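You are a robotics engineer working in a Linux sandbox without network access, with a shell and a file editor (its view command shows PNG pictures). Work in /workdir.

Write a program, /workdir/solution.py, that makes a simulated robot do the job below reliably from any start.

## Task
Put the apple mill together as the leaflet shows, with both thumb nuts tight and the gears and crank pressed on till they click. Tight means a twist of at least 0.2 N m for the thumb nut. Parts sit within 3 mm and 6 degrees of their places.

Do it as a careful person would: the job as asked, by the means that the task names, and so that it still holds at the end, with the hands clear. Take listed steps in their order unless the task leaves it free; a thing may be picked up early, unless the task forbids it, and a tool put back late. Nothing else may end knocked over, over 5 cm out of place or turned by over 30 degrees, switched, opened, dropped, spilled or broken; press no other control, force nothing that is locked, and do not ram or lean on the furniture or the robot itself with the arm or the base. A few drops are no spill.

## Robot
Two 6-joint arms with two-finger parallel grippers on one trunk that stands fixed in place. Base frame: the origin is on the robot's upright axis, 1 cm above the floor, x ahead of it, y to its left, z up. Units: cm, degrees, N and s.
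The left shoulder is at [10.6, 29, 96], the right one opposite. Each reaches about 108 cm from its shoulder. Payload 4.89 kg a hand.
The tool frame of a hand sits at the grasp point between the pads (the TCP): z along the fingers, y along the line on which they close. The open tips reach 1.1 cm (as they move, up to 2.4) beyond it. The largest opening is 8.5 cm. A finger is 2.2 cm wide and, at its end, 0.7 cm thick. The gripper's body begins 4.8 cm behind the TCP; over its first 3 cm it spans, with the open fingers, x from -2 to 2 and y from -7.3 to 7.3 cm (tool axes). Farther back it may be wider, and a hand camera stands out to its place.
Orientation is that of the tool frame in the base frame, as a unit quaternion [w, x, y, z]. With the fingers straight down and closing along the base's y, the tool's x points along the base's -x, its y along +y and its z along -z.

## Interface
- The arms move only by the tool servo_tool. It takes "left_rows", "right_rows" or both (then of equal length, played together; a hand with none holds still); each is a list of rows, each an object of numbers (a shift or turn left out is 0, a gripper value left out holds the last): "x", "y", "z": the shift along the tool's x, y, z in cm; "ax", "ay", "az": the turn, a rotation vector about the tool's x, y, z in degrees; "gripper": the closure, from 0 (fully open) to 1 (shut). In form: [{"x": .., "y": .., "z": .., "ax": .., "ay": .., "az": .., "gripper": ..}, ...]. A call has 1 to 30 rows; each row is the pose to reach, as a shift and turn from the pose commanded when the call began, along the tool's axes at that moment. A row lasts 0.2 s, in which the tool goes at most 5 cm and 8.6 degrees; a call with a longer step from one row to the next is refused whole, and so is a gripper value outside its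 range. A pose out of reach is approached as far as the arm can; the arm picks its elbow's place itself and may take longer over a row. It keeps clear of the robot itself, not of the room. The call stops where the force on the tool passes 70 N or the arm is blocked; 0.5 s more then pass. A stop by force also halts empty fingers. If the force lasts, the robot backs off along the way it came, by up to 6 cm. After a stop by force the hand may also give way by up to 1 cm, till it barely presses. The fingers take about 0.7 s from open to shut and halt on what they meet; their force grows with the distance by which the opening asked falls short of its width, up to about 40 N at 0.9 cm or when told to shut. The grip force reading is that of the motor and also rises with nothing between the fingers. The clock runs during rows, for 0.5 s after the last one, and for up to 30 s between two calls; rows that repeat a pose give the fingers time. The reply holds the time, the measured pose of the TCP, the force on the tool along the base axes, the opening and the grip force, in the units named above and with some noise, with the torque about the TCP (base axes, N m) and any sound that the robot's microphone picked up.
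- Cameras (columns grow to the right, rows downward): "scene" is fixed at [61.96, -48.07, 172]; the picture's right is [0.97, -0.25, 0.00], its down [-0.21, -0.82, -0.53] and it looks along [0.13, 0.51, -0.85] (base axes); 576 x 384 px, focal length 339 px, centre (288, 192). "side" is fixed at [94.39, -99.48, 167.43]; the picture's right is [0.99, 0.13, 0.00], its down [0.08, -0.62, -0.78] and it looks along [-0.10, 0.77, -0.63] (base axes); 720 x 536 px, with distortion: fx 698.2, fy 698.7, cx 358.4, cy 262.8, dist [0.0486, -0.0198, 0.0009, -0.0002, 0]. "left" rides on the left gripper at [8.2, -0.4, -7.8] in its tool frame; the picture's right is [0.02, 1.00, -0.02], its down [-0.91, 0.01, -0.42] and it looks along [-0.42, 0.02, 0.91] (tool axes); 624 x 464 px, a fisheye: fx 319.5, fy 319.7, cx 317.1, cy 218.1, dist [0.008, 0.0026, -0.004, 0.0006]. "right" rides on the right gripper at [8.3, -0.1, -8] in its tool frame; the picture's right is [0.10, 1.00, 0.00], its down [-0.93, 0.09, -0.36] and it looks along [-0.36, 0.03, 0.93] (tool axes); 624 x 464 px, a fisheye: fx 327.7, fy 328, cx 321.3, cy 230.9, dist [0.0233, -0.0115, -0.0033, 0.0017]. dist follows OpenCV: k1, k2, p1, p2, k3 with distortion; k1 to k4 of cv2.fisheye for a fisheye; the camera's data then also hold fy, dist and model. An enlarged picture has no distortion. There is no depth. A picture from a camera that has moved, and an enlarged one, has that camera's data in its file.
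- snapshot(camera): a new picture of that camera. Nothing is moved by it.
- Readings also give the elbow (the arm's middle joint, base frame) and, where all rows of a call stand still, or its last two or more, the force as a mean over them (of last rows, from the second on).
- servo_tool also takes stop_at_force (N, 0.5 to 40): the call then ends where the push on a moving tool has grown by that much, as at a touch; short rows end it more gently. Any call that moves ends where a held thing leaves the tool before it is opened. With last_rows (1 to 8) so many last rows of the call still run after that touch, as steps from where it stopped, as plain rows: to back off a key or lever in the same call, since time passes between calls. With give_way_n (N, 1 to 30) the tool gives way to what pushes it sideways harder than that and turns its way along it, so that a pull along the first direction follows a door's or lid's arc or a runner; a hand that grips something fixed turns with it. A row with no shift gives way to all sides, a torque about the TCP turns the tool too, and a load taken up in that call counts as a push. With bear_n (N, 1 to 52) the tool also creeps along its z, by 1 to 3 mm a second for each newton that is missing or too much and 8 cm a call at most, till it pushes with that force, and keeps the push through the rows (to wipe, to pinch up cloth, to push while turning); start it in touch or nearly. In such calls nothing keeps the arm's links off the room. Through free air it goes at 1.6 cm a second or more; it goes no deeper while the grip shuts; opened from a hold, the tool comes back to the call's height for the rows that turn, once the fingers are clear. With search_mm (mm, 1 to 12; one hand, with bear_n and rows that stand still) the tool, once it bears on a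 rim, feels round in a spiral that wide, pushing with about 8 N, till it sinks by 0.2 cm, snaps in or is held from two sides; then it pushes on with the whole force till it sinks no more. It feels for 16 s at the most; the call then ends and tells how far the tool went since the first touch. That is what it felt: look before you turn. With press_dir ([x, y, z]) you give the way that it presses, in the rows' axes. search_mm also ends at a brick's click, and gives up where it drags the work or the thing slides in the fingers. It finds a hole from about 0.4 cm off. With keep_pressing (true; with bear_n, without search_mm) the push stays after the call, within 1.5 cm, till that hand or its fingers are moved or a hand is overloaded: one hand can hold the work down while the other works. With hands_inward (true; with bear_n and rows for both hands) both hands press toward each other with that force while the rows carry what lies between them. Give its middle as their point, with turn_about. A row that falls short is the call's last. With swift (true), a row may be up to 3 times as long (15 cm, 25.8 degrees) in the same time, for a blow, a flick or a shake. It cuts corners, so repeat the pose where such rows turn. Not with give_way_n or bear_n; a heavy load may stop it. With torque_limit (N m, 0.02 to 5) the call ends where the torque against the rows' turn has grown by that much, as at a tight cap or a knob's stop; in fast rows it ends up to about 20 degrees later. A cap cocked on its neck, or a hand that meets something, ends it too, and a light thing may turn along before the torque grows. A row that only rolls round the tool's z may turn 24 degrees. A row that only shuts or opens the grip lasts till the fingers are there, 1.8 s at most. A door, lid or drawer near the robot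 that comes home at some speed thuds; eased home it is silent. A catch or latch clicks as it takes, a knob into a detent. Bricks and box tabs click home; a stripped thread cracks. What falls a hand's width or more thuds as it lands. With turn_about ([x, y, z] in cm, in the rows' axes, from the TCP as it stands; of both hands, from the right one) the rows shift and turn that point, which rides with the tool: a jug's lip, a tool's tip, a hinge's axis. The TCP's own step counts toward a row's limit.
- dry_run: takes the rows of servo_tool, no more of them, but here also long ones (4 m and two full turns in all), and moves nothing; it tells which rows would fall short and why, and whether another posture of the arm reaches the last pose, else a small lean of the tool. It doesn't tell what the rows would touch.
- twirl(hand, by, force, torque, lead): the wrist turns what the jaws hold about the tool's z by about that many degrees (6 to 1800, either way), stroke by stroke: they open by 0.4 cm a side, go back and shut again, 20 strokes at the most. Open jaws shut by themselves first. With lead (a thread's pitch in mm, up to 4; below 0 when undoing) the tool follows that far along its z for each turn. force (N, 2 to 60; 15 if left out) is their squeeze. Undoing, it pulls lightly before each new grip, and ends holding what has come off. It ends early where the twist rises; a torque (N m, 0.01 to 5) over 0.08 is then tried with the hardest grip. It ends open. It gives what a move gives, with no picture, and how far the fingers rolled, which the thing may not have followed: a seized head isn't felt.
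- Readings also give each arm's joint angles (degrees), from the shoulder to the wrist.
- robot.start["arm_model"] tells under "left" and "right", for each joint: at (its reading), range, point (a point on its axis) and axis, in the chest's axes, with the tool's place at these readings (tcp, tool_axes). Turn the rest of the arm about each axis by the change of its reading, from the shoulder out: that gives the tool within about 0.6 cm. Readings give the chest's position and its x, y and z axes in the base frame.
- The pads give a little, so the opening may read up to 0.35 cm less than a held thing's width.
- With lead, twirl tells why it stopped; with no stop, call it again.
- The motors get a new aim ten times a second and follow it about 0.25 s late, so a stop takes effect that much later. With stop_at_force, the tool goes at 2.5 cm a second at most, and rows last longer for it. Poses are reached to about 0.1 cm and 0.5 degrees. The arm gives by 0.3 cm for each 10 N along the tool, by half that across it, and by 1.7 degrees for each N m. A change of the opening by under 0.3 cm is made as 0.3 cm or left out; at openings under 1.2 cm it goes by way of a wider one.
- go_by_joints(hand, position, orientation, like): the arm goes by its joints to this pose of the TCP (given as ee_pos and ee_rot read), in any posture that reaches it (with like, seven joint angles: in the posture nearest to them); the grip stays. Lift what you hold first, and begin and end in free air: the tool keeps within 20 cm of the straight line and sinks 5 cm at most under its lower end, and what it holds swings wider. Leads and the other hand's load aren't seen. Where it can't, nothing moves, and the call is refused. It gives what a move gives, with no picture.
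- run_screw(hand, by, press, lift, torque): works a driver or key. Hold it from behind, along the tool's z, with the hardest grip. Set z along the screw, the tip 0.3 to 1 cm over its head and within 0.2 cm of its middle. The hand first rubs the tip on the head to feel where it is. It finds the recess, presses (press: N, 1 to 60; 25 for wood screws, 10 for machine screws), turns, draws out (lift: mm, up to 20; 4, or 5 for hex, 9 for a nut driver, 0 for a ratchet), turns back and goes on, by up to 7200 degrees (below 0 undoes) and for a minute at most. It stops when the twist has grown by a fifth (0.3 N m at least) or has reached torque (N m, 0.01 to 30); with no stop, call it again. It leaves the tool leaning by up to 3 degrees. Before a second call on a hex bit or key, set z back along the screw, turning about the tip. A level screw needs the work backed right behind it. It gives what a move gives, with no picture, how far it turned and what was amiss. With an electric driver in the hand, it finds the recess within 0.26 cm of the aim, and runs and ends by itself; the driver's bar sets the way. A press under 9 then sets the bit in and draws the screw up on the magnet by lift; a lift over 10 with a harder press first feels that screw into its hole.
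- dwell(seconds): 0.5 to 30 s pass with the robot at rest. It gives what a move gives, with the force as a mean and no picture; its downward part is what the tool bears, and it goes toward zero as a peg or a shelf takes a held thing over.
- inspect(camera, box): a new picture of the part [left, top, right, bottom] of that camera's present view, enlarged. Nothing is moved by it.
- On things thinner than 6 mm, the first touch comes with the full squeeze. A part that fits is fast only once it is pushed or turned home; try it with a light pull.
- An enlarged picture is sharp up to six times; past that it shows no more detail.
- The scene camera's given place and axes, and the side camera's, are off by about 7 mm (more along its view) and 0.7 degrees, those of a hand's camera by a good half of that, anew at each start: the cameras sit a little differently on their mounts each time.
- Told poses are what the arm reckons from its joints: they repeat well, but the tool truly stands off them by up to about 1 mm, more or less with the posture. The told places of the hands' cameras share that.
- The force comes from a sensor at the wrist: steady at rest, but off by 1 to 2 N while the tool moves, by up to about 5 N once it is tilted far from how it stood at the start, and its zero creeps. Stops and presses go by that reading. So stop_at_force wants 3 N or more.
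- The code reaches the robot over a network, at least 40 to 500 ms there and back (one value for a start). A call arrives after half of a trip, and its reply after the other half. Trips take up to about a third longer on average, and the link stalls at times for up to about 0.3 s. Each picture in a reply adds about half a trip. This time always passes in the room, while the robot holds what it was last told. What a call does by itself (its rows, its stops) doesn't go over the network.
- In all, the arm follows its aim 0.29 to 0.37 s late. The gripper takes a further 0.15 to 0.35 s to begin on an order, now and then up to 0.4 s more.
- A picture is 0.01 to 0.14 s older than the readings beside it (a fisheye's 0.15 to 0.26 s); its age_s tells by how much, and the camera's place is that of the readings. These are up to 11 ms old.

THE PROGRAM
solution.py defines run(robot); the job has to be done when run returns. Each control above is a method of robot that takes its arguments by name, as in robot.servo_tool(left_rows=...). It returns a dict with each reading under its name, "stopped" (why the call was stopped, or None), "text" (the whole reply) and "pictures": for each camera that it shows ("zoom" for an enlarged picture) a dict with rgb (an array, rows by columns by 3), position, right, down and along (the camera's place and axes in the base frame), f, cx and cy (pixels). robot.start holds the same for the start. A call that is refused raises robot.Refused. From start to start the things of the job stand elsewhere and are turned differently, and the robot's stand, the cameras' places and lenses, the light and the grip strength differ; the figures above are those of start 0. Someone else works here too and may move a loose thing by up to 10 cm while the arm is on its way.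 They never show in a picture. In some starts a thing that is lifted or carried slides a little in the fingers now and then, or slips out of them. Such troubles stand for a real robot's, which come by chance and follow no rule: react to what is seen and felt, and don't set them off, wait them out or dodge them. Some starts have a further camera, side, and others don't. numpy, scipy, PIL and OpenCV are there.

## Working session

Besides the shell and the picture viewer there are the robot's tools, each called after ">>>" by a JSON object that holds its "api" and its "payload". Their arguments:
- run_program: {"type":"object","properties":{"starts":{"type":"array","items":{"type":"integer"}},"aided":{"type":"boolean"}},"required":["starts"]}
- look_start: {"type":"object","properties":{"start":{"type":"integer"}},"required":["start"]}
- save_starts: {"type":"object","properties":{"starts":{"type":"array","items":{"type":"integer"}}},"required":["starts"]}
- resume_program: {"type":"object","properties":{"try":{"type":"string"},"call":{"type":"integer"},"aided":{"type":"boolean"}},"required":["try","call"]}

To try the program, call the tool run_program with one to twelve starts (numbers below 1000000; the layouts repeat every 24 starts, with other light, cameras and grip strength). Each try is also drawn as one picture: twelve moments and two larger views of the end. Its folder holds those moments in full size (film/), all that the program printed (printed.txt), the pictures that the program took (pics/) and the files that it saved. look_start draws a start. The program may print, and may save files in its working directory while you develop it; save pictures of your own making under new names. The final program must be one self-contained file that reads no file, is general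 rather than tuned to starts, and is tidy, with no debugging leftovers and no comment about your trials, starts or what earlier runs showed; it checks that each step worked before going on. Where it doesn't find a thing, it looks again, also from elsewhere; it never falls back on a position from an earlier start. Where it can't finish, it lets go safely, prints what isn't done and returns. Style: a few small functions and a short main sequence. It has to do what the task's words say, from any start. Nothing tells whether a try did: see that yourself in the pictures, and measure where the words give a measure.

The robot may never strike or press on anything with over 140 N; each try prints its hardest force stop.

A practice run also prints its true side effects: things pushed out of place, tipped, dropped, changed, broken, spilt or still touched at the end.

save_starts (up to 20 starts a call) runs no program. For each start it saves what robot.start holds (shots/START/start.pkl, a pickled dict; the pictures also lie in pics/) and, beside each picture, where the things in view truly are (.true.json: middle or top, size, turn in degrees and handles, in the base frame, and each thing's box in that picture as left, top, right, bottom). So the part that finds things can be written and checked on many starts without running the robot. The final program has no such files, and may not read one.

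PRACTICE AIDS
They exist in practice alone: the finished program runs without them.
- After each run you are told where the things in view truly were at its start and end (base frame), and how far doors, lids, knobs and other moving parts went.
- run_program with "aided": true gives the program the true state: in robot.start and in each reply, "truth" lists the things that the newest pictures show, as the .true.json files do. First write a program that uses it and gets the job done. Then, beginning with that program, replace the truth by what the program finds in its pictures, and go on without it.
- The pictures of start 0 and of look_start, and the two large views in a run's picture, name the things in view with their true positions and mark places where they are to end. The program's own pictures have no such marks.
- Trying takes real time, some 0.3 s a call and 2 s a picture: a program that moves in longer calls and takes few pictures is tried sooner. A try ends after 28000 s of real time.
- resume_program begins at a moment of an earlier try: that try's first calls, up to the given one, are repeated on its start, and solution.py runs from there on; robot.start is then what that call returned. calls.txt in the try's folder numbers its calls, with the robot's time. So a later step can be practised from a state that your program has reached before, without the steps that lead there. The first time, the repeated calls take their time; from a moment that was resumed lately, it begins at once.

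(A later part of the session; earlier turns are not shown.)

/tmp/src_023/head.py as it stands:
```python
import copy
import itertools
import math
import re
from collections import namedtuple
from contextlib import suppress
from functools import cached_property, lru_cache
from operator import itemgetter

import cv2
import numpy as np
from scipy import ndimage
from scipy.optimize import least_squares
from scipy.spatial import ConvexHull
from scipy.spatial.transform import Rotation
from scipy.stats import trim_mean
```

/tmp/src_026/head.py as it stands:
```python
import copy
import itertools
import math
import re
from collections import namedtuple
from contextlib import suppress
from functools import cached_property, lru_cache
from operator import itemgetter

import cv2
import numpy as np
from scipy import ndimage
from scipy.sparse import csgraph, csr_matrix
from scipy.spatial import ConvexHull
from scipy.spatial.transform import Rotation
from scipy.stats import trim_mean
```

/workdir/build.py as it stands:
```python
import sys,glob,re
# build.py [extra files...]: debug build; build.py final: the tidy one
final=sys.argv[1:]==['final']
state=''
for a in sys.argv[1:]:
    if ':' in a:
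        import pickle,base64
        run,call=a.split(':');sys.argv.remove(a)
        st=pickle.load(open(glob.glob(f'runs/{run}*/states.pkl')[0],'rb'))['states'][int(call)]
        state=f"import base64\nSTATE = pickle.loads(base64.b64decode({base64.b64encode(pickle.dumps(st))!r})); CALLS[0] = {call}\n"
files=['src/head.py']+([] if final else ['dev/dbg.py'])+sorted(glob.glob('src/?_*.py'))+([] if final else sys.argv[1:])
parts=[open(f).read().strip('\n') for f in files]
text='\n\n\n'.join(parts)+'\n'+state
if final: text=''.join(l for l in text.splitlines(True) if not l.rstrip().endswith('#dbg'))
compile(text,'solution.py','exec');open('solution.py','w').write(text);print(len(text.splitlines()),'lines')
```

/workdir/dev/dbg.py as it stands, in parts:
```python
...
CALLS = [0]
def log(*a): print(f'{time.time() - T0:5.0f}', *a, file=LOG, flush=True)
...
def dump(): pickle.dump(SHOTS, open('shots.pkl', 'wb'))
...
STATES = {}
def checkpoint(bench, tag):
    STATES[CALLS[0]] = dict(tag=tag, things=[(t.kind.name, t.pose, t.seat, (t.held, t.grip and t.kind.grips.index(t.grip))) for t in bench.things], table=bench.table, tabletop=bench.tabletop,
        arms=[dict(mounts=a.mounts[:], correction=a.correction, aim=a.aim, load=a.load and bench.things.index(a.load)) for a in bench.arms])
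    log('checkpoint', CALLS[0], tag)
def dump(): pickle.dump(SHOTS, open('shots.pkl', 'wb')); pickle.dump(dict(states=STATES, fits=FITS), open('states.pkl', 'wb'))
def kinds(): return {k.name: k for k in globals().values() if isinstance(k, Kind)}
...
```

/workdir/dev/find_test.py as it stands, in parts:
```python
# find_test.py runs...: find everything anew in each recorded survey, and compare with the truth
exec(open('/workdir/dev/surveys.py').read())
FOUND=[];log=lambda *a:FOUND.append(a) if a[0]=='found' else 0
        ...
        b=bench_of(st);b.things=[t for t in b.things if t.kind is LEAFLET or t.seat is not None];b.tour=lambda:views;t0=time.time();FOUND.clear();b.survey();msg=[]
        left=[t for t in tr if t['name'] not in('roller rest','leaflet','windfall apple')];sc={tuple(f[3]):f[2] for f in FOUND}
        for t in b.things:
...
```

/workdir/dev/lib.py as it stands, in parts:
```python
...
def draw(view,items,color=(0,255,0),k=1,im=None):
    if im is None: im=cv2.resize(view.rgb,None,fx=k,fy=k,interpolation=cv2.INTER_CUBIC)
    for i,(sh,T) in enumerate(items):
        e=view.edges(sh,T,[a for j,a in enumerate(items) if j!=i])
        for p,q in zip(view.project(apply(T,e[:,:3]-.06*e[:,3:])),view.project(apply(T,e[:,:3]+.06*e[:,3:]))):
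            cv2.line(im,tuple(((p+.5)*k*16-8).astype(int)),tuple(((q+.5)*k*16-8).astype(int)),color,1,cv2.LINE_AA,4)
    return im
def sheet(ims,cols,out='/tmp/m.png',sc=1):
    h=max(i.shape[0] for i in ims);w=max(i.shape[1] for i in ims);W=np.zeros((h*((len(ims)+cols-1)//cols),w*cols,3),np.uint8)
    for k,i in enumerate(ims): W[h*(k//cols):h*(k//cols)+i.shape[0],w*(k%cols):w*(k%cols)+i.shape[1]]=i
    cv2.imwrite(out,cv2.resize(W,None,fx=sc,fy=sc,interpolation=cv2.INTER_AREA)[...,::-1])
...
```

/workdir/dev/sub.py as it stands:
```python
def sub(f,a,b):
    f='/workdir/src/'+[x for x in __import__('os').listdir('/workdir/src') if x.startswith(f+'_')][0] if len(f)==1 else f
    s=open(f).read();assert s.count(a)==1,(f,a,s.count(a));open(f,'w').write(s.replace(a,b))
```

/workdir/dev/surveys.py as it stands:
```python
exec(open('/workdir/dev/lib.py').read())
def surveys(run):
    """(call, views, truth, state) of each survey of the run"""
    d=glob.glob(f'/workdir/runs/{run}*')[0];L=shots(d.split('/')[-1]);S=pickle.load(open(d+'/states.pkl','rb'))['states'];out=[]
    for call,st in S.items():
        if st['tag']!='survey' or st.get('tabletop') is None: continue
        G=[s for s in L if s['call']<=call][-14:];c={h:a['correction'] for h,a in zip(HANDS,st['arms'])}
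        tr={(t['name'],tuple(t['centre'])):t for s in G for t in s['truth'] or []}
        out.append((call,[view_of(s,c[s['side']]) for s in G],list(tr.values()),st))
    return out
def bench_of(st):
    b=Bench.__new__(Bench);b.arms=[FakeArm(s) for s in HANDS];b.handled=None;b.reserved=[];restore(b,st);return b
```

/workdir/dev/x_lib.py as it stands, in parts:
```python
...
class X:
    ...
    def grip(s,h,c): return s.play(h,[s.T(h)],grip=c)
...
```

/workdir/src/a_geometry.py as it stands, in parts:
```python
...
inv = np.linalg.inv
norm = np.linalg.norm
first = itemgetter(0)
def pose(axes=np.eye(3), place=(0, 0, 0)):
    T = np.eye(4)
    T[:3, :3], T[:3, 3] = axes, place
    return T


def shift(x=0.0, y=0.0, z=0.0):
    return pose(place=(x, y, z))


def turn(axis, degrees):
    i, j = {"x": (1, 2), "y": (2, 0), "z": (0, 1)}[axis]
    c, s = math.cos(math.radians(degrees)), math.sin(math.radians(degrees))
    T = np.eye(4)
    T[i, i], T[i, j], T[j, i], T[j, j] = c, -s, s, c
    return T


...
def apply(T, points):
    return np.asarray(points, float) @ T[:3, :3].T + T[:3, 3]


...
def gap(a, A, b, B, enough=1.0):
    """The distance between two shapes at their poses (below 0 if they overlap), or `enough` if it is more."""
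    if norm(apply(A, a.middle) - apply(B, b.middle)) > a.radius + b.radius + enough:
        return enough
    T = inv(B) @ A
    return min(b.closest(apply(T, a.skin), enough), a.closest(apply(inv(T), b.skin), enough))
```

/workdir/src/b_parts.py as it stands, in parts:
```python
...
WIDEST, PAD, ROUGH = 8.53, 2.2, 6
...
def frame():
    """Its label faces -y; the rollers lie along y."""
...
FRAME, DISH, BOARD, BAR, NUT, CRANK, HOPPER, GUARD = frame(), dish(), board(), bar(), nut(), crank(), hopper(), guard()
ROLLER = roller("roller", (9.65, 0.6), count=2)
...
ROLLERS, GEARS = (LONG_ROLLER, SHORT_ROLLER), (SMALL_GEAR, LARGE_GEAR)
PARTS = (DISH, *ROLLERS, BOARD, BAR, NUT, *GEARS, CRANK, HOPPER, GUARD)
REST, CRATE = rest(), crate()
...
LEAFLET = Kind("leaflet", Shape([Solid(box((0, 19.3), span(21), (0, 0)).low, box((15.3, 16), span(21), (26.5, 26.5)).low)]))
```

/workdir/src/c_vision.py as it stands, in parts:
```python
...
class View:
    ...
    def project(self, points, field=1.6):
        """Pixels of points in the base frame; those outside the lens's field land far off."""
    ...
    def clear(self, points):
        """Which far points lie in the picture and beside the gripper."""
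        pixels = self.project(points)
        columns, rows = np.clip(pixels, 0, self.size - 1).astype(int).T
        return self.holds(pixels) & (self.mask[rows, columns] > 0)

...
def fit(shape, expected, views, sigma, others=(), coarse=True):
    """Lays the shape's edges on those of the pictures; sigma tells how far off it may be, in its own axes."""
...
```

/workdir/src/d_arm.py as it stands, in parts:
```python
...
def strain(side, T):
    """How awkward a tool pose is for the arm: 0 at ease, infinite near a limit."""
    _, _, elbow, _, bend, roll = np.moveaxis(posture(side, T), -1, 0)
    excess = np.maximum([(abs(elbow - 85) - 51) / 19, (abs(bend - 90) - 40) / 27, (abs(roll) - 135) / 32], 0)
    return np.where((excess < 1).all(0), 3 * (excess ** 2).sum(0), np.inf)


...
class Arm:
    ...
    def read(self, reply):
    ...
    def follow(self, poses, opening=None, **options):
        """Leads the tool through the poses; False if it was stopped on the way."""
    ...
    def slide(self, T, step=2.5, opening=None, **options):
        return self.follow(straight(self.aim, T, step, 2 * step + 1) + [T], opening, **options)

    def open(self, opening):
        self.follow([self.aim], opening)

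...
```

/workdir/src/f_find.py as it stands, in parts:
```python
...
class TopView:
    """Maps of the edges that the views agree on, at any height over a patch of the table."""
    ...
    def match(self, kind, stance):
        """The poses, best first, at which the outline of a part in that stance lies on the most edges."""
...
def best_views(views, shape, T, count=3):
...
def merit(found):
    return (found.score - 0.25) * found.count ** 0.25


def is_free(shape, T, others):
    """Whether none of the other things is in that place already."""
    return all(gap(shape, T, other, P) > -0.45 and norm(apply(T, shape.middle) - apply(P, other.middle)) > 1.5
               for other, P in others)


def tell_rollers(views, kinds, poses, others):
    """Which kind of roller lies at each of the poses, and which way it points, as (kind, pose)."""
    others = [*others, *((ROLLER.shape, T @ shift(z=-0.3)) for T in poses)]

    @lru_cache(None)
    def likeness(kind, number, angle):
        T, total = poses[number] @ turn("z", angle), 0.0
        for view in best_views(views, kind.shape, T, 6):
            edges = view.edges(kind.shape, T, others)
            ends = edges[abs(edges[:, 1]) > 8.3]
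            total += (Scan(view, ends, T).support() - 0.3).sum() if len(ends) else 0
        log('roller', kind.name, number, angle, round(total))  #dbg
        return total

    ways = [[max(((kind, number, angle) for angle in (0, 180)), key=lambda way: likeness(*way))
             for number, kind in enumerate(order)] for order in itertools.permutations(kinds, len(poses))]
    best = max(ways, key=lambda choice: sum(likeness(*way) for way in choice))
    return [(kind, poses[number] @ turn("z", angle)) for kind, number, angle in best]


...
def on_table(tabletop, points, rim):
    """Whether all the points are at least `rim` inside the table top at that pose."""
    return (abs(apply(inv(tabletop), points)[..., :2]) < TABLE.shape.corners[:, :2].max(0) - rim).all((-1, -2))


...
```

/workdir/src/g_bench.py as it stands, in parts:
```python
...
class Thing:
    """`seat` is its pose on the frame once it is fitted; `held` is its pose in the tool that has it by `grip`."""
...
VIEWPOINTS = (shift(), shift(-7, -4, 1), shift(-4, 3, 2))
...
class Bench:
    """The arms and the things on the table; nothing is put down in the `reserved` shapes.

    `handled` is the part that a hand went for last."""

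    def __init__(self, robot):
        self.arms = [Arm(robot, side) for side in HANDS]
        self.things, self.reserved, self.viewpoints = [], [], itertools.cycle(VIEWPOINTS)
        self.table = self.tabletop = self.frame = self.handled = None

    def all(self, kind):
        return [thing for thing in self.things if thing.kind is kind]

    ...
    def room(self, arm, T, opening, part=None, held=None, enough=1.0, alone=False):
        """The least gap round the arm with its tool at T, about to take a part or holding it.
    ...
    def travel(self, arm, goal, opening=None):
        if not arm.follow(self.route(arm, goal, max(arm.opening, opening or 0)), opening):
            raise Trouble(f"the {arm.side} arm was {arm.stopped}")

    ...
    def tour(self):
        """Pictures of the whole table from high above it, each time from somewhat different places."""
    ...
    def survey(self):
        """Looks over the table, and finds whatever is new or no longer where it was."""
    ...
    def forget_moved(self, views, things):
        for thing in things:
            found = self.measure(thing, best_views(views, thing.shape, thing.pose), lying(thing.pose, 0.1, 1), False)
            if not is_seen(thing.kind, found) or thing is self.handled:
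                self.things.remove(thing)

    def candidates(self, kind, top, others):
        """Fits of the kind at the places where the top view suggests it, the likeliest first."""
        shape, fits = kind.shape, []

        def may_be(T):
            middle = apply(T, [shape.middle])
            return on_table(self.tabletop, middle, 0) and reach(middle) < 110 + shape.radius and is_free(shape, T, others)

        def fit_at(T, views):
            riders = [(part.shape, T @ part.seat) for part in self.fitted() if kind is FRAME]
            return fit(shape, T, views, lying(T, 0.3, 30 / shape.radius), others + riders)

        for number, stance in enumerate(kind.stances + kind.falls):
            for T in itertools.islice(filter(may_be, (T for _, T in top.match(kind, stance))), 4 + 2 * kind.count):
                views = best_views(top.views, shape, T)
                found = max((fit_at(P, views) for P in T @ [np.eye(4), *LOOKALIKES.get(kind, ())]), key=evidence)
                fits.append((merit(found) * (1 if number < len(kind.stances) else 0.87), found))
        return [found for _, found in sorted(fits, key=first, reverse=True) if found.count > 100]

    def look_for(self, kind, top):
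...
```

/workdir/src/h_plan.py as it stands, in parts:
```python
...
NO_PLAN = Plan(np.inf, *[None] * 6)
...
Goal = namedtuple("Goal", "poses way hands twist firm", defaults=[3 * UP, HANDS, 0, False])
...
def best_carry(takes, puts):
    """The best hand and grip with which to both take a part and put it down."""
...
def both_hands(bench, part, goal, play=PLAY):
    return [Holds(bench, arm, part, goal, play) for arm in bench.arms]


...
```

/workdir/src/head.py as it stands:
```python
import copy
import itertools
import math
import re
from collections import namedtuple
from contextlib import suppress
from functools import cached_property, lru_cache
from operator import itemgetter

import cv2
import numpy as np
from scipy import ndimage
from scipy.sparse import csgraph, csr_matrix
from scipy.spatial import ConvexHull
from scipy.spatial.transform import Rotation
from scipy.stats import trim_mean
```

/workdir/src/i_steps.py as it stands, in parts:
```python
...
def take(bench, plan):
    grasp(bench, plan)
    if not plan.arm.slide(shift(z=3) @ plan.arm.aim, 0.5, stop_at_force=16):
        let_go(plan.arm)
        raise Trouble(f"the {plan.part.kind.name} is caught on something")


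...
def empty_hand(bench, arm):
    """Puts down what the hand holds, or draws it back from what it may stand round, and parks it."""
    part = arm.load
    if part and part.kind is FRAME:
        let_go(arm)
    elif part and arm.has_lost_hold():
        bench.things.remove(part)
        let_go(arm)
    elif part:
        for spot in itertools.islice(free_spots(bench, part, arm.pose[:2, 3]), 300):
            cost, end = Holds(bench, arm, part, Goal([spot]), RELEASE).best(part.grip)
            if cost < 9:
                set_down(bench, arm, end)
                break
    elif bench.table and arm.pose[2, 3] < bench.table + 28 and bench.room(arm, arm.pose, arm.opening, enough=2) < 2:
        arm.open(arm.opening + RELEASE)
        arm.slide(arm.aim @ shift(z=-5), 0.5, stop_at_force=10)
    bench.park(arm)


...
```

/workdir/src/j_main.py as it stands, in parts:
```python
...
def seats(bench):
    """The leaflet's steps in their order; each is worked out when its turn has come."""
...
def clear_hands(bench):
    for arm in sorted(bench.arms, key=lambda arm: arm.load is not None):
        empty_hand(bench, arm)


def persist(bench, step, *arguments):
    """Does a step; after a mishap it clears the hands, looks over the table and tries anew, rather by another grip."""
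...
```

```bash
cd /workdir && cat > dev/drop2.py <<'EOF'
import traceback
def run(robot):
    try:
        b = Bench(robot); r = np.random.default_rng(int(abs(robot.start['left_ee_pos'][0] * 100) + abs(robot.start['right_ee_pos'][1] * 1000)))
        persist(b, stand_frame)
        K = int(r.choice([0, 1, 3, 3, 5])); log('K', K)
        for seat in itertools.islice(seats(b), K): persist(b, mount, seat)
        sites, drops, mid = [], [], lambda t: apply(t.pose, t.shape.middle)
        parts = [t for t in b.things if t.kind in PARTS and t.seat is None]
        for n in r.permutation(len(parts)):
            part = parts[n]
            if len(drops) >= 6 or any(norm((mid(part) - s)[:2]) < 9 + part.shape.radius for s in sites): continue
            try:
                takes = both_hands(b, part, Goal([part.pose])); plan = best_carry(takes, takes); arm = plan.arm
                if plan is NO_PLAN: continue
                held = inv(plan.grip.pose); goal = None
                for _ in range(60):
                    others = [t for t in b.things if t is not part and t.seat is None and t.kind not in (LEAFLET, CRATE) and t.kind.name != 'ghost']
                    w = np.array([(3 if t is b.frame else 1) * t.shape.radius / (8 + norm(mid(t) - mid(part))) for t in others]); t = others[r.choice(len(w), p=w / w.sum())]
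                    at = mid(t) + r.uniform(-.6, .6, 3) * t.shape.radius
                    if any(norm((at - s)[:2]) < 11 for s in sites) or not on_table(b.tabletop, at[None], 12): continue
                    P = shift(*at[:2]) @ turn('z', r.normal() * 20) @ shift(*-mid(part)[:2]) @ plan.start
                    goal = next((T for h in range(8, 26) for T in [shift(z=h) @ P @ plan.grip.pose] if strain(arm.side, T) < 3 and b.room(arm, T, 8, part, held, 3, alone=True) > 2), None)
                    if goal is not None: break
                if goal is None: continue
                take(b, plan); b.travel(arm, goal)
                log('DROP', part.kind.name, 'on', t.kind.name, mid(part)); drops.append((part.kind.name, part.pose)); sites.append(mid(part))
                arm.load = None
                arm.follow([arm.aim] * 5, min(WIDEST, plan.grip.width + 1.5)); arm.slide(arm.aim @ shift(z=-4))
                b.things.remove(part)
            except Trouble as t:
                log('TROUBLE', t); clear_hands(b)
        clear_hands(b)
        for _ in range(2):
            b.tour(); checkpoint(b, 'survey'); STATES[CALLS[0]]['drops'] = drops
    except Exception: log(traceback.format_exc()); print(traceback.format_exc()[-600:])
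    dump()
EOF
python3 build.py dev/drop2.py
```

```text
2011 lines
```

>>> {"api": "run_program", "payload": {"starts": [96,97,98,99,100,101,102,103], "aided": true}}

```text
start 96: the program ran to its end; ended at 653 s after 247 calls; force stops 0; side effects: none; picture: runs/034_start96/film.png
truly, at the start (base frame, cm): mill frame middle [82.0, 11.0, 80.1], turned -84.0 degrees; pulp dish middle [72.5, 29.6, 75.3], turned 100.0 degrees; long roller middle [91.0, 36.8, 77.0], turned -7.0 degrees; short roller middle [82.2, 39.0, 77.0], turned -7.0 degrees; scraper board middle [63.9, 40.7, 77.4], turned -68.0 degrees; bearing bar middle [87.6, -20.6, 73.6], turned 5.0 degrees; scraper board middle [63.4, 48.4, 77.4], turned -61.0 degrees; bearing bar middle [82.4, -30.9, 73.6], turned -130.0 degrees; hopper middle [88.5, -8.5, 77.3], turned -179.0 degrees; finger guard middle [67.0, 57.9, 74.1], turned 174.0 degrees; large gear middle [66.5, -18.3, 74.4], turned 68.0 degrees; small gear middle [64.6, 1.3, 74.4], turned 30.0 degrees; crank middle [109.4, -26.2, 74.2], turned -127.0 degrees; thumb nut middle [61.9, 21.4, 74.0], turned -86.0 degrees; thumb nut middle [70.4, -34.7, 74.0], turned 68.0 degrees
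truly, at the end (base frame, cm): mill frame middle [71.8, 7.2, 80.1], turned -160.0 degrees; pulp dish middle [72.2, 6.1, 76.7], turned 20.0 degrees; long roller middle [69.0, 6.6, 84.5], turned -160.0 degrees; short roller middle [74.8, 7.5, 84.5], turned -160.0 degrees; scraper board middle [65.0, 48.7, 75.1], turned -80.0 degrees; bearing bar middle [87.6, -20.6, 73.6], turned 5.0 degrees; scraper board middle [64.7, 43.3, 73.7], turned 100.0 degrees; bearing bar middle [82.4, -30.8, 73.6], turned -130.0 degrees; hopper middle [87.9, -24.7, 78.5], turned 42.0 degrees; finger guard middle [67.0, 57.9, 74.1], turned 174.0 degrees; large gear middle [100.3, 10.4, 74.4], turned -65.0 degrees; small gear middle [89.2, 35.2, 75.0], turned 21.0 degrees; crank middle [109.4, -26.2, 74.2], turned -127.0 degrees; thumb nut middle [72.4, -1.7, 86.2], turned -93.0 degrees; thumb nut middle [83.4, -40.8, 74.0], turned -43.0 degrees

start 97: the program ran to its end; ended at 873 s after 331 calls; force stops 0; side effects: none; picture: runs/034_start97/film.png
truly, at the start (base frame, cm): mill frame middle [93.2, -19.0, 81.0], turned -14.0 degrees; pulp dish middle [73.7, 4.2, 76.1], turned -108.0 degrees; long roller middle [88.2, -42.6, 77.8], turned -105.0 degrees; short roller middle [91.7, -34.2, 77.8], turned -105.0 degrees; scraper board middle [81.7, 16.7, 78.2], turned -112.0 degrees; bearing bar middle [77.8, -56.5, 74.5], turned -29.0 degrees; scraper board middle [78.7, 23.0, 78.2], turned -94.0 degrees; bearing bar middle [80.0, -70.1, 74.5], turned -146.0 degrees; hopper middle [101.4, 11.3, 78.1], turned 11.0 degrees; finger guard middle [95.4, 35.2, 75.0], turned 54.0 degrees; large gear middle [62.7, -56.7, 75.3], turned 27.0 degrees; small gear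 middle [104.4, -3.5, 75.3], turned 62.0 degrees; crank middle [67.8, -13.4, 75.1], turned -17.0 degrees; thumb nut middle [59.4, -37.8, 74.9], turned 129.0 degrees; thumb nut middle [84.1, 0.0, 74.9], turned 69.0 degrees
truly, at the end (base frame, cm): mill frame middle [73.7, -13.6, 81.0], turned -16.0 degrees; pulp dish middle [74.1, -12.5, 77.5], turned 164.0 degrees; long roller middle [88.2, -42.5, 77.8], turned -105.0 degrees; short roller middle [91.7, -34.1, 77.8], turned -105.0 degrees; scraper board middle [95.1, -51.0, 74.6], turned 84.0 degrees; bearing bar middle [88.2, -37.5, 77.5], turned -9.0 degrees; scraper board middle [78.0, 32.9, 78.2], turned 9.0 degrees; bearing bar middle [91.8, -53.9, 76.2], turned -132.0 degrees; hopper middle [67.5, -62.2, 78.8], turned -24.0 degrees; finger guard middle [95.4, 35.2, 75.0], turned 54.0 degrees; large gear middle [100.2, -41.4, 77.7], turned 57.0 degrees; small gear middle [71.9, -63.0, 75.3], turned -92.0 degrees; crank middle [83.3, 47.6, 75.1], turned -12.0 degrees; thumb nut middle [106.3, -36.6, 75.3], turned 147.0 degrees; thumb nut middle [89.8, 35.2, 75.3], turned 165.0 degrees
Mishap: the fingers missed the crank.

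start 98: the program ran to its end; ended at 393 s after 169 calls; force stops 0; side effects: none; picture: runs/034_start98/film.png
truly, at the start (base frame, cm): mill frame middle [86.9, -9.2, 81.2], turned -165.0 degrees; pulp dish middle [74.4, 9.9, 76.4], turned -102.0 degrees; long roller middle [77.1, -40.8, 78.1], turned -108.0 degrees; short roller middle [80.9, -32.6, 78.1], turned -108.0 degrees; scraper board middle [76.9, 18.9, 78.5], turned -101.0 degrees; bearing bar middle [71.2, -59.4, 74.7], turned -37.0 degrees; scraper board middle [74.7, 27.2, 78.5], turned -117.0 degrees; bearing bar middle [75.9, -47.8, 74.7], turned -13.0 degrees; hopper middle [92.8, 17.3, 78.4], turned 89.0 degrees; finger guard middle [84.7, 34.6, 75.2], turned 171.0 degrees; large gear middle [62.5, -20.1, 75.5], turned 61.0 degrees; small gear middle [62.0, -30.9, 75.5], turned -94.0 degrees; crank middle [56.0, -49.8, 75.3], turned 115.0 degrees; thumb nut middle [70.6, -4.3, 75.1], turned 171.0 degrees; thumb nut middle [65.0, -1.7, 75.1], turned 87.0 degrees; roller rest middle [80.0, -37.1, 76.2], turned -108.0 degrees
truly, at the end (base frame, cm): mill frame middle [79.2, -14.9, 81.2], turned -180.0 degrees; pulp dish middle [74.5, 9.9, 76.4], turned -104.0 degrees; long roller middle [77.1, -40.8, 78.1], turned -108.0 degrees; short roller middle [80.9, -32.6, 78.1], turned -108.0 degrees; scraper board middle [75.8, 18.3, 78.5], turned -114.0 degrees; bearing bar middle [71.2, -59.4, 74.7], turned -37.0 degrees; scraper board middle [74.8, 27.2, 78.5], turned -120.0 degrees; bearing bar middle [75.9, -47.7, 74.7], turned -12.0 degrees; hopper middle [92.8, 17.3, 78.4], turned 89.0 degrees; finger guard middle [83.8, 26.6, 75.3], turned 91.0 degrees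; large gear middle [62.5, -20.1, 75.5], turned 61.0 degrees; small gear middle [76.7, -50.9, 76.2], turned -93.0 degrees; crank middle [88.2, -46.0, 75.3], turned -122.0 degrees; thumb nut middle [74.3, -15.0, 76.5], turned -178.0 degrees; thumb nut middle [71.5, 11.3, 75.9], turned 66.0 degrees

start 99: the program ran to its end; ended at 547 s after 234 calls; force stops 0; side effects: none; picture: runs/034_start99/film.png
truly, at the start (base frame, cm): mill frame middle [72.5, 26.3, 80.3], turned -170.0 degrees; pulp dish middle [78.3, 46.9, 75.4], turned 82.0 degrees; long roller middle [85.0, 1.3, 77.1], turned -67.0 degrees; short roller middle [82.5, 10.0, 77.1], turned -67.0 degrees; scraper board middle [52.9, 46.8, 77.5], turned -61.0 degrees; bearing bar middle [80.7, -7.3, 73.7], turned 11.0 degrees; scraper board middle [60.4, 56.5, 77.5], turned -89.0 degrees; bearing bar middle [85.3, -13.2, 73.7], turned 17.0 degrees; hopper middle [75.7, 65.7, 77.4], turned 174.0 degrees; finger guard middle [57.8, 75.5, 74.2], turned 121.0 degrees; large gear middle [78.8, -25.5, 74.5], turned -175.0 degrees; small gear middle [64.4, 4.7, 74.5], turned 107.0 degrees; crank middle [66.2, -18.0, 74.3], turned 144.0 degrees; thumb nut middle [56.0, 23.1, 74.1], turned 127.0 degrees; thumb nut middle [60.5, -11.7, 74.1], turned 161.0 degrees
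truly, at the end (base frame, cm): mill frame middle [72.5, 26.3, 80.3], turned -170.0 degrees; pulp dish middle [72.7, 25.0, 76.8], turned -170.0 degrees; long roller middle [69.5, 26.1, 84.6], turned -170.0 degrees; short roller middle [75.5, 26.1, 84.6], turned -170.0 degrees; scraper board middle [66.2, 23.9, 85.5], turned -170.0 degrees; bearing bar middle [84.2, 10.2, 76.4], turned 31.0 degrees; scraper board middle [79.1, 26.2, 85.5], turned -170.0 degrees; bearing bar middle [76.3, -18.4, 73.7], turned 29.0 degrees; hopper middle [75.7, 66.0, 77.4], turned 173.0 degrees; finger guard middle [59.4, 18.6, 74.3], turned 92.0 degrees; large gear middle [78.9, -25.4, 74.5], turned -175.0 degrees; small gear middle [70.5, 6.9, 74.5], turned 108.0 degrees; crank middle [73.6, 66.2, 74.3], turned -91.0 degrees; thumb nut middle [55.8, 22.9, 74.1], turned 127.0 degrees; thumb nut middle [72.8, 25.8, 87.0], turned 112.0 degrees; roller rest middle [84.7, 6.3, 75.2], turned -66.0 degrees

start 100: the program ran to its end; ended at 597 s after 229 calls; force stops 0; side effects: none; picture: runs/034_start100/film.png
truly, at the start (base frame, cm): mill frame middle [83.2, 18.6, 80.6], turned -75.0 degrees; pulp dish middle [62.3, 34.6, 75.7], turned 9.0 degrees; long roller middle [97.3, 41.3, 77.4], turned -76.0 degrees; short roller middle [96.2, 50.3, 77.4], turned -76.0 degrees; scraper board middle [60.6, 44.7, 77.8], turned -70.0 degrees; bearing bar middle [102.2, -10.0, 74.0], turned 2.0 degrees; scraper board middle [70.7, 54.5, 77.8], turned -77.0 degrees; bearing bar middle [93.3, -22.6, 74.0], turned 153.0 degrees; hopper middle [90.6, -0.4, 77.7], turned 14.0 degrees; finger guard middle [87.3, 60.2, 74.5], turned 6.0 degrees; large gear middle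 [78.5, -30.8, 74.8], turned -159.0 degrees; small gear middle [73.4, -4.7, 74.8], turned 139.0 degrees; crank middle [75.4, -14.3, 74.6], turned -29.0 degrees; thumb nut middle [77.3, 39.0, 74.4], turned 156.0 degrees; thumb nut middle [68.3, 20.4, 74.4], turned -102.0 degrees
truly, at the end (base frame, cm): mill frame middle [71.3, 16.9, 80.6], turned -150.0 degrees; pulp dish middle [71.9, 15.8, 77.1], turned 30.0 degrees; long roller middle [97.4, 41.2, 77.4], turned -75.0 degrees; short roller middle [96.2, 50.3, 77.4], turned -76.0 degrees; scraper board middle [60.6, 44.7, 77.8], turned -70.0 degrees; bearing bar middle [102.2, -10.0, 74.0], turned 2.0 degrees; scraper board middle [90.5, 30.8, 74.2], turned -5.0 degrees; bearing bar middle [93.3, -22.6, 74.0], turned 153.0 degrees; hopper middle [72.2, 15.7, 85.0], turned 33.0 degrees; finger guard middle [86.5, 62.6, 74.5], turned 22.0 degrees; large gear middle [91.0, -22.4, 76.0], turned -153.0 degrees; small gear middle [91.6, 43.5, 79.0], turned 131.0 degrees; crank middle [94.4, 61.0, 76.3], turned 89.0 degrees; thumb nut middle [81.2, 61.5, 76.6], turned 152.0 degrees; thumb nut middle [69.0, 71.9, 74.4], turned -115.0 degrees
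Mishap: the fingers missed the pulp dish.

start 101: the program ran to its end; ended at 522 s after 235 calls; force stops 0; side effects: ac side0 on the floor; ac crank was dropped, not set down; ac side0 was dropped, not set down; ac nut1 was dropped, not set down; picture: runs/034_start101/film.png
truly, at the start (base frame, cm): mill frame middle [79.4, -4.3, 80.5], turned -98.0 degrees; pulp dish middle [63.4, 20.0, 75.7], turned -90.0 degrees; long roller middle [91.3, 21.1, 77.4], turned 159.0 degrees; short roller middle [99.3, 16.8, 77.4], turned 159.0 degrees; scraper board middle [64.9, 30.5, 77.8], turned -96.0 degrees; bearing bar middle [94.0, -45.8, 74.0], turned -29.0 degrees; scraper board middle [66.3, 37.2, 77.8], turned -121.0 degrees; bearing bar middle [78.0, -40.5, 74.0], turned 8.0 degrees; hopper middle [81.2, -24.6, 77.7], turned -4.0 degrees; finger guard middle [85.3, 39.2, 74.5], turned -144.0 degrees; large gear middle [59.6, -7.6, 74.8], turned -126.0 degrees; small gear middle [80.4, 22.6, 74.8], turned -12.0 degrees; crank middle [77.7, -45.4, 74.6], turned -130.0 degrees; thumb nut middle [65.4, -27.0, 74.4], turned -62.0 degrees; thumb nut middle [62.4, 5.8, 74.4], turned 107.0 degrees
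truly, at the end (base frame, cm): mill frame middle [75.4, -16.2, 80.5], turned -30.0 degrees; pulp dish middle [76.1, -15.3, 77.1], turned 149.0 degrees; long roller middle [77.7, -18.0, 84.9], turned -30.0 degrees; short roller middle [73.3, -14.1, 84.9], turned -30.0 degrees; scraper board middle [28.7, -8.0, 0.1], turned 152.0 degrees; bearing bar middle [94.1, -45.7, 74.0], turned -29.0 degrees; scraper board middle [66.2, 37.3, 77.8], turned -123.0 degrees; bearing bar middle [63.1, -19.1, 76.1], turned 123.0 degrees; hopper middle [99.9, -46.2, 78.3], turned -29.0 degrees; finger guard middle [60.5, 28.3, 74.6], turned -93.0 degrees; large gear middle [59.8, -7.8, 74.8], turned -123.0 degrees; small gear middle [80.4, 22.6, 74.8], turned -12.0 degrees; crank middle [87.9, -25.9, 74.6], turned -141.0 degrees; thumb nut middle [65.4, -27.6, 74.4], turned -57.0 degrees; thumb nut middle [98.4, -19.6, 74.8], turned 100.0 degrees

start 102: the program ran to its end; ended at 474 s after 204 calls; force stops 0; side effects: none; picture: runs/034_start102/film.png
truly, at the start (base frame, cm): mill frame middle [82.3, -10.7, 80.4], turned -98.0 degrees; pulp dish middle [65.5, 4.1, 75.5], turned -85.0 degrees; long roller middle [72.8, -37.9, 77.2], turned -91.0 degrees; short roller middle [74.2, -28.9, 77.2], turned -91.0 degrees; scraper board middle [68.9, 15.8, 77.6], turned -80.0 degrees; bearing bar middle [55.7, -44.8, 73.8], turned -97.0 degrees; scraper board middle [66.7, 25.8, 77.6], turned -85.0 degrees; bearing bar middle [73.4, -56.4, 73.8], turned 42.0 degrees; hopper middle [89.6, 14.9, 77.5], turned 92.0 degrees; finger guard middle [84.2, 31.2, 74.3], turned -167.0 degrees; large gear middle [59.1, -23.3, 74.6], turned -43.0 degrees;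 small gear middle [74.3, 10.5, 74.6], turned 106.0 degrees; crank middle [64.5, -46.2, 76.1], turned -85.0 degrees; thumb nut middle [63.9, -7.7, 74.2], turned 38.0 degrees; thumb nut middle [61.2, -56.4, 74.2], turned -67.0 degrees; roller rest middle [74.6, -33.5, 75.3], turned -91.0 degrees
truly, at the end (base frame, cm): mill frame middle [70.3, -6.6, 80.4], turned -158.0 degrees; pulp dish middle [78.7, 26.8, 77.2], turned 76.0 degrees; long roller middle [72.7, -37.9, 77.2], turned -90.0 degrees; short roller middle [73.4, -24.2, 76.3], turned 93.0 degrees; scraper board middle [67.9, 18.3, 75.1], turned -117.0 degrees; bearing bar middle [76.2, -57.2, 74.7], turned -112.0 degrees; scraper board middle [62.3, 29.7, 73.9], turned 125.0 degrees; bearing bar middle [73.4, -56.4, 73.8], turned 41.0 degrees; hopper middle [89.4, 14.8, 77.5], turned 91.0 degrees; finger guard middle [84.2, 32.9, 74.3], turned -169.0 degrees; large gear middle [70.7, 12.9, 74.6], turned -71.0 degrees; small gear middle [88.3, 13.7, 74.6], turned 76.0 degrees; crank middle [69.4, -6.9, 77.5], turned -83.0 degrees; thumb nut middle [78.2, -66.0, 74.2], turned 38.0 degrees; thumb nut middle [61.2, -56.4, 74.2], turned -67.0 degrees

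start 103: the program ran to its end; ended at 540 s after 225 calls; force stops 0; side effects: none; picture: runs/034_start103/film.png
truly, at the start (base frame, cm): mill frame middle [89.4, -26.5, 82.0], turned -94.0 degrees; pulp dish middle [98.8, -7.2, 77.1], turned 69.0 degrees; long roller middle [91.4, -57.0, 78.9], turned -74.0 degrees; short roller middle [90.0, -48.0, 78.9], turned -74.0 degrees; scraper board middle [82.5, 3.3, 79.2], turned -88.0 degrees; bearing bar middle [82.2, -63.7, 75.5], turned 166.0 degrees; scraper board middle [85.5, 14.5, 79.2], turned -102.0 degrees; bearing bar middle [85.0, -76.7, 75.5], turned -15.0 degrees; hopper middle [108.3, 13.8, 79.1], turned -20.0 degrees; finger guard middle [75.3, 14.6, 76.0], turned 77.0 degrees; large gear middle [73.0, -51.9, 76.3], turned 54.0 degrees; small gear middle [68.8, -39.1, 76.3], turned -22.0 degrees; crank middle [61.6, -52.6, 76.1], turned -83.0 degrees; thumb nut middle [66.2, -66.0, 75.9], turned -172.0 degrees; thumb nut middle [70.9, -22.8, 75.9], turned 41.0 degrees; roller rest middle [91.8, -52.3, 77.0], turned -74.0 degrees
truly, at the end (base frame, cm): mill frame middle [77.3, -22.5, 82.0], turned -12.0 degrees; pulp dish middle [77.5, -21.3, 78.5], turned 168.0 degrees; long roller middle [80.0, -23.5, 86.4], turned -12.0 degrees; short roller middle [74.6, -21.2, 86.4], turned -12.0 degrees; scraper board middle [82.5, 2.9, 79.2], turned -97.0 degrees; bearing bar middle [95.6, -47.3, 76.3], turned -78.0 degrees; scraper board middle [83.9, 9.6, 75.6], turned 74.0 degrees; bearing bar middle [70.8, -53.2, 76.9], turned -33.0 degrees; hopper middle [86.0, 21.8, 81.4], turned 40.0 degrees; finger guard middle [75.2, 14.6, 76.0], turned 77.0 degrees; large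 gear middle [73.0, -51.9, 76.3], turned 54.0 degrees; small gear middle [95.8, -22.4, 76.3], turned -38.0 degrees; crank middle [91.5, -53.6, 76.7], turned -110.0 degrees; thumb nut middle [66.2, -66.0, 75.9], turned -172.0 degrees; thumb nut middle [84.1, -5.7, 75.9], turned -92.0 degrees
```

```bash
cd /workdir && cp -r src /tmp/src_before_perch && python3 - <<'EOF'
exec(open('dev/sub.py').read())
sub('g', '''    `handled` is the part that a hand went for last."""''', '''    `handled` is the part that a hand went for last, and `lost` are the things that went from where they were."""''')
sub('g', '''        self.things, self.reserved, self.viewpoints = [], [], itertools.cycle(VIEWPOINTS)''',
 '''        self.things, self.lost, self.reserved, self.viewpoints = [], [], [], itertools.cycle(VIEWPOINTS)''')
sub('g', '''                self.things.remove(thing)

''', '''                self.lose(thing)

    def lose(self, thing):
        self.things.remove(thing)
        self.lost.append(thing)

''')
sub('i', "        bench.things.remove(part)\n", "        bench.lose(part)\n")
sub('g', '''        return [found for _, found in sorted(fits, key=first, reverse=True) if found.count > 100]
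''', '''        for thing in self.lost:
            if thing.kind in (ROLLERS if kind is ROLLER else [kind]) and thing.kind in PARTS:
                for T in itertools.islice(perches(kind, top, thing.pose[:2, 3], others), 12):
                    found = fit(shape, T, best_views(top.views, shape, T, 5), ASKEW, others)
                    if is_propped(shape, found.pose, others):
                        fits.append((merit(found) * 0.75, found))
        CANDS[kind.name] = sorted(fits, key=first, reverse=True)  #dbg
        return [found for _, found in sorted(fits, key=first, reverse=True) if found.count > 100]
''')
sub('f', '''def tell_rollers(''', '''ASKEW = (0.4, 0.4, 0.4, 10, 10, 10)


def is_propped(shape, T, others):
    return any(gap(shape, T, *other) < 0.4 for other in others)


def perches(kind, top, place, others):
    """Poses round a place at which a part seems to lie on other things, the likeliest first."""
    patch = TopView(top.views, place - 20, place + 20, top.table)
    corners = np.vstack([apply(T, shape.corners) for shape, T in others])
    tallest = corners[(abs(corners[:, :2] - place) < 20).all(1), 2].max(initial=top.table) - top.table
    guesses = [guess for stance in kind.stances + kind.falls for lift in np.arange(0.5, tallest + 0.5)
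               for guess in patch.match(kind, shift(z=lift) @ stance)]
    return (T for _, T in sorted(guesses, key=first, reverse=True)
            if is_propped(kind.shape, shift(z=-0.7) @ T, others) and is_free(kind.shape, shift(z=1) @ T, others))


def tell_rollers(''')
EOF
echo "CANDS = {}" >> dev/dbg.py
sed -i 's/b.handled=None;b.reserved=\[\];/b.handled=None;b.reserved=[];b.lost=[];/' dev/surveys.py
cat > dev/perch_test.py <<'EOF'
# perch_test.py runs...: the survey after drops against the truth
exec(open('/workdir/dev/surveys.py').read())
log=lambda *a:0
for run in [a for a in sys.argv[1:] if a[0]!='-']:
    S=surveys(run);S=[s for s in S if 'drops' in s[3]] or S[1:3]
    tr=list({(t['name'],tuple(t['centre'])):t for s in S for t in s[2]}.values())
    for call,views,_,st in S[:2 if '-2' in sys.argv else 1]:
        b=bench_of(st);K=kinds();b.tour=lambda:views
        if 'drops' not in st: b.things=[t for t in b.things if t.kind is not DISH];st['drops']=[('pulp dish',b.frame.pose)]
        b.lost=[Thing(K[n],T) for n,T in st['drops']];old=b.things[:];t0=time.time();CANDS.clear();b.survey();msg=[]
        left=[t for t in tr if t['name'] not in('roller rest','leaflet','windfall apple')];tiles=[]
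        def dist(k,T,u):
            c=apply(T,k.shape.corners);return min(norm(apply(T,k.shape.middle)-u['centre']),norm((c.min(0)+c.max(0))/2-u['centre']))-(k in(FRAME,CRANK,HOPPER,ROLLER))*1.2
        def tile(k,T,text):
            v=best_views(views,k.shape,T)[0];im=draw(v,[(k.shape,T)],k=2) if 'MISS' not in text else cv2.resize(v.rgb,None,fx=2,fy=2);p=v.project(apply(T,[k.shape.middle]))[0]*2
            im=cv2.getRectSubPix(im,(300,300),tuple(map(float,p)));cv2.putText(im,text,(2,14),0,.5,(255,255,0));tiles.append(im)
        for t in b.things:
            if not t.kind.grips: continue
            c=[u for u in left if t.kind.name in u['name'] and dist(t.kind,t.pose,u)<.8]
            if c: left.remove(c[0])
            if t in old and c: continue
            k=ROLLER if t.kind in ROLLERS else t.kind;C=CANDS.get(k.name,[]);me=[(m,f) for m,f in C if norm((f.pose-t.pose)[:3,3])<.01][:1];rival=[(m,f) for m,f in C if norm(apply(f.pose,k.shape.middle)-apply(t.pose,k.shape.middle))>3][:1]
            msg.append(f"{'ok' if c else 'FALSE'} {t.kind.name} z{apply(t.pose,t.shape.corners)[:,2].min()-b.table:.1f} up{t.pose[2,2]:.2f} "+' vs '.join(f'{m:.2f}/{f.score:.2f}' for m,f in me+rival));tile(t.kind,t.pose,msg[-1][:22])
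        for u in left:
            k=K[u['name'].replace('mill ','')];k=ROLLER if k in ROLLERS else k;near=[(m,f) for m,f in CANDS.get(k.name,[]) if dist(k,f.pose,u)<1.5][:1]
            msg.append(f"MISSED {u['name']} {u['centre']} tilt {u.get('tilt')} "+''.join(f'{m:.2f}/{f.score:.2f}/{f.count}' for m,f in near));tile(k,shift(*u['centre']-k.shape.middle),msg[-1][:22])
        print(run,call,round(time.time()-t0),'s','; '.join(msg),flush=True);sheet(tiles,4,f'/tmp/perch_{run}.png')
EOF
export OMP_NUM_THREADS=1 OPENBLAS_NUM_THREADS=1
(timeout 570 python3 dev/perch_test.py 033_start75 034_start96 034_start97 034_start98 > /tmp/p1.txt 2>&1 &) ; timeout 570 python3 dev/perch_test.py 034_start99 034_start100 034_start101 034_start102 034_start103 > /tmp/p2.txt 2>&1; cat /tmp/p1.txt /tmp/p2.txt
```

```text
033_start75 76 10 s ok pulp dish z1.6 up1.00 1.27/0.53 vs 0.56/0.38; MISSED hopper [102.0, -6.0, 77.4] tilt 0 
034_start96 217 48 s ok hopper z1.2 up1.00 2.50/0.71 vs -0.11/0.23; FALSE scraper board z0.0 up-0.05 1.08/0.50 vs 1.05/0.49; ok scraper board z0.0 up-0.05 1.05/0.49 vs 1.08/0.50; ok large gear z0.0 up1.00 1.19/0.45 vs 0.07/0.26; ok small gear z0.6 up1.00 0.85/0.43 vs 0.50/0.40; FALSE bearing bar z0.0 up-0.00 1.56/0.67 vs 1.42/0.63; ok thumb nut z0.0 up-1.00 1.34/0.55 vs 1.00/0.56; ok thumb nut z11.7 up0.96 0.92/0.51 vs 1.34/0.55; MISSED scraper board [65.0, 48.7, 75.1] tilt 77 1.08/0.50/558; MISSED bearing bar [87.6, -20.6, 73.6] tilt 0 
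034_start97 301 44 s ok hopper z-0.0 up0.99 2.77/0.76 vs 0.43/0.33; ok scraper board z-0.0 up-0.05 1.48/0.61 vs 1.15/0.61; ok bearing bar z0.9 up0.97 1.99/0.76 vs 1.34/0.62; FALSE bearing bar z-0.0 up0.00 1.34/0.62 vs 1.99/0.76; ok thumb nut z-0.0 up-0.00 1.06/0.53 vs 1.16/0.63; ok thumb nut z-0.0 up-0.00 1.03/0.51 vs 1.16/0.63; MISSED bearing bar [88.2, -37.5, 77.5] tilt 19 ; MISSED large gear [100.2, -41.4, 77.7] tilt 61 
034_start98 139 35 s ok finger guard z0.0 up1.00 2.25/0.72 vs 1.42/0.55; ok scraper board z0.0 up1.00 1.96/0.65 vs 0.80/0.46; ok crank z0.0 up0.00 1.97/0.65 vs 0.89/0.44; ok small gear z0.1 up0.98 1.51/0.58 vs 0.60/0.39; ok thumb nut z0.0 up0.00 1.31/0.63 vs 1.30/0.65; ok thumb nut z1.3 up1.00 1.30/0.65 vs 1.31/0.63
034_start99 204 38 s ok finger guard z0.1 up1.00 2.37/0.76 vs 1.65/0.61; ok crank z-0.0 up-0.00 1.90/0.63 vs 0.63/0.38; ok small gear z-0.0 up1.00 1.91/0.60 vs 0.67/0.40; ok bearing bar z0.0 up1.00 2.61/0.80 vs 1.44/0.62; ok bearing bar z0.9 up0.90 1.44/0.62 vs 2.61/0.80; MISSED thumb nut [72.8, 25.8, 87.0] tilt 137 
034_start100 199 62 s ok hopper z5.3 up0.27 2.00/0.64 vs -0.35/0.20; ok finger guard z0.0 up1.00 2.06/0.68 vs 0.82/0.42; ok scraper board z0.0 up-0.05 1.51/0.60 vs 0.37/0.34; ok crank z0.0 up1.00 2.17/0.67 vs 0.45/0.35; ok large gear z1.1 up1.00 1.38/0.52 vs 0.12/0.27; ok small gear z4.1 up1.00 1.28/0.53 vs 0.84/0.54; ok thumb nut z2.2 up1.00 1.66/0.74 vs 1.37/0.64
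034_start101 205 60 s ok hopper z0.1 up1.00 1.06/0.41 vs 0.51/0.35; ok finger guard z0.0 up1.00 2.64/0.80 vs 0.70/0.40; ok crank z0.0 up-0.00 1.75/0.60 vs 0.59/0.40; ok bearing bar z1.5 up0.17 1.75/0.71 vs 0.86/0.43; FALSE bearing bar z-0.0 up1.00 0.86/0.43 vs 1.75/0.71; ok thumb nut z0.0 up1.00 2.14/0.77 vs 0.85/0.51; FALSE thumb nut z0.0 up0.00 0.71/0.44 vs 2.14/0.77; MISSED scraper board [28.7, -8.0, 0.1] tilt 93 ; MISSED bearing bar [94.1, -45.7, 74.0] tilt 0 ; MISSED thumb nut [98.4, -19.6, 74.8] tilt 90 
034_start102 174 56 s ok finger guard z0.0 up1.00 1.17/0.49 vs 0.74/0.41; ok pulp dish z0.4 up0.97 1.34/0.52 vs 0.42/0.36; ok short roller z0.1 up1.00 1.57/0.56 vs 1.56/0.59; ok scraper board z0.0 up-0.05 1.98/0.71 vs 1.85/0.70; ok scraper board z-0.0 up0.12 1.85/0.70 vs 1.98/0.71; ok crank z1.4 up1.00 1.35/0.59 vs 0.78/0.49; ok large gear z0.0 up1.00 1.49/0.52 vs 0.35/0.32; ok small gear z0.0 up1.00 1.82/0.62 vs 0.38/0.33; ok bearing bar z0.3 up0.99 2.12/0.78 vs 1.40/0.55
034_start103 195 47 s ok scraper board z-0.1 up1.00 2.01/0.65 vs 1.43/0.58; ok scraper board z0.0 up-0.05 1.43/0.58 vs 2.01/0.65; FALSE crank z5.2 up0.07 0.75/0.42 vs 1.29/0.50; ok small gear z-0.0 up1.00 1.60/0.53 vs 1.19/0.67; ok bearing bar z1.4 up1.00 2.09/0.78 vs 1.80/0.73; ok bearing bar z0.3 up0.23 1.80/0.73 vs 2.09/0.78; FALSE thumb nut z0.1 up0.62 1.10/0.55 vs 1.05/0.51; MISSED hopper [86.0, 21.8, 81.4] tilt 56 0.10/0.27/1916; MISSED crank [91.5, -53.6, 76.7] tilt 90 1.29/0.50/664; MISSED thumb nut [84.1, -5.7, 75.9] tilt 180 1.05/0.51/453
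```

```bash
cd /workdir && python3 -c "
import cv2,numpy as np
I=[cv2.imread(f'/tmp/perch_034_start{s}.png') for s in (96,97,103)]
cv2.imwrite('/tmp/m.png',cv2.resize(np.vstack(I),None,fx=.8,fy=.8,interpolation=cv2.INTER_AREA))"
```

```text
(no output)
```

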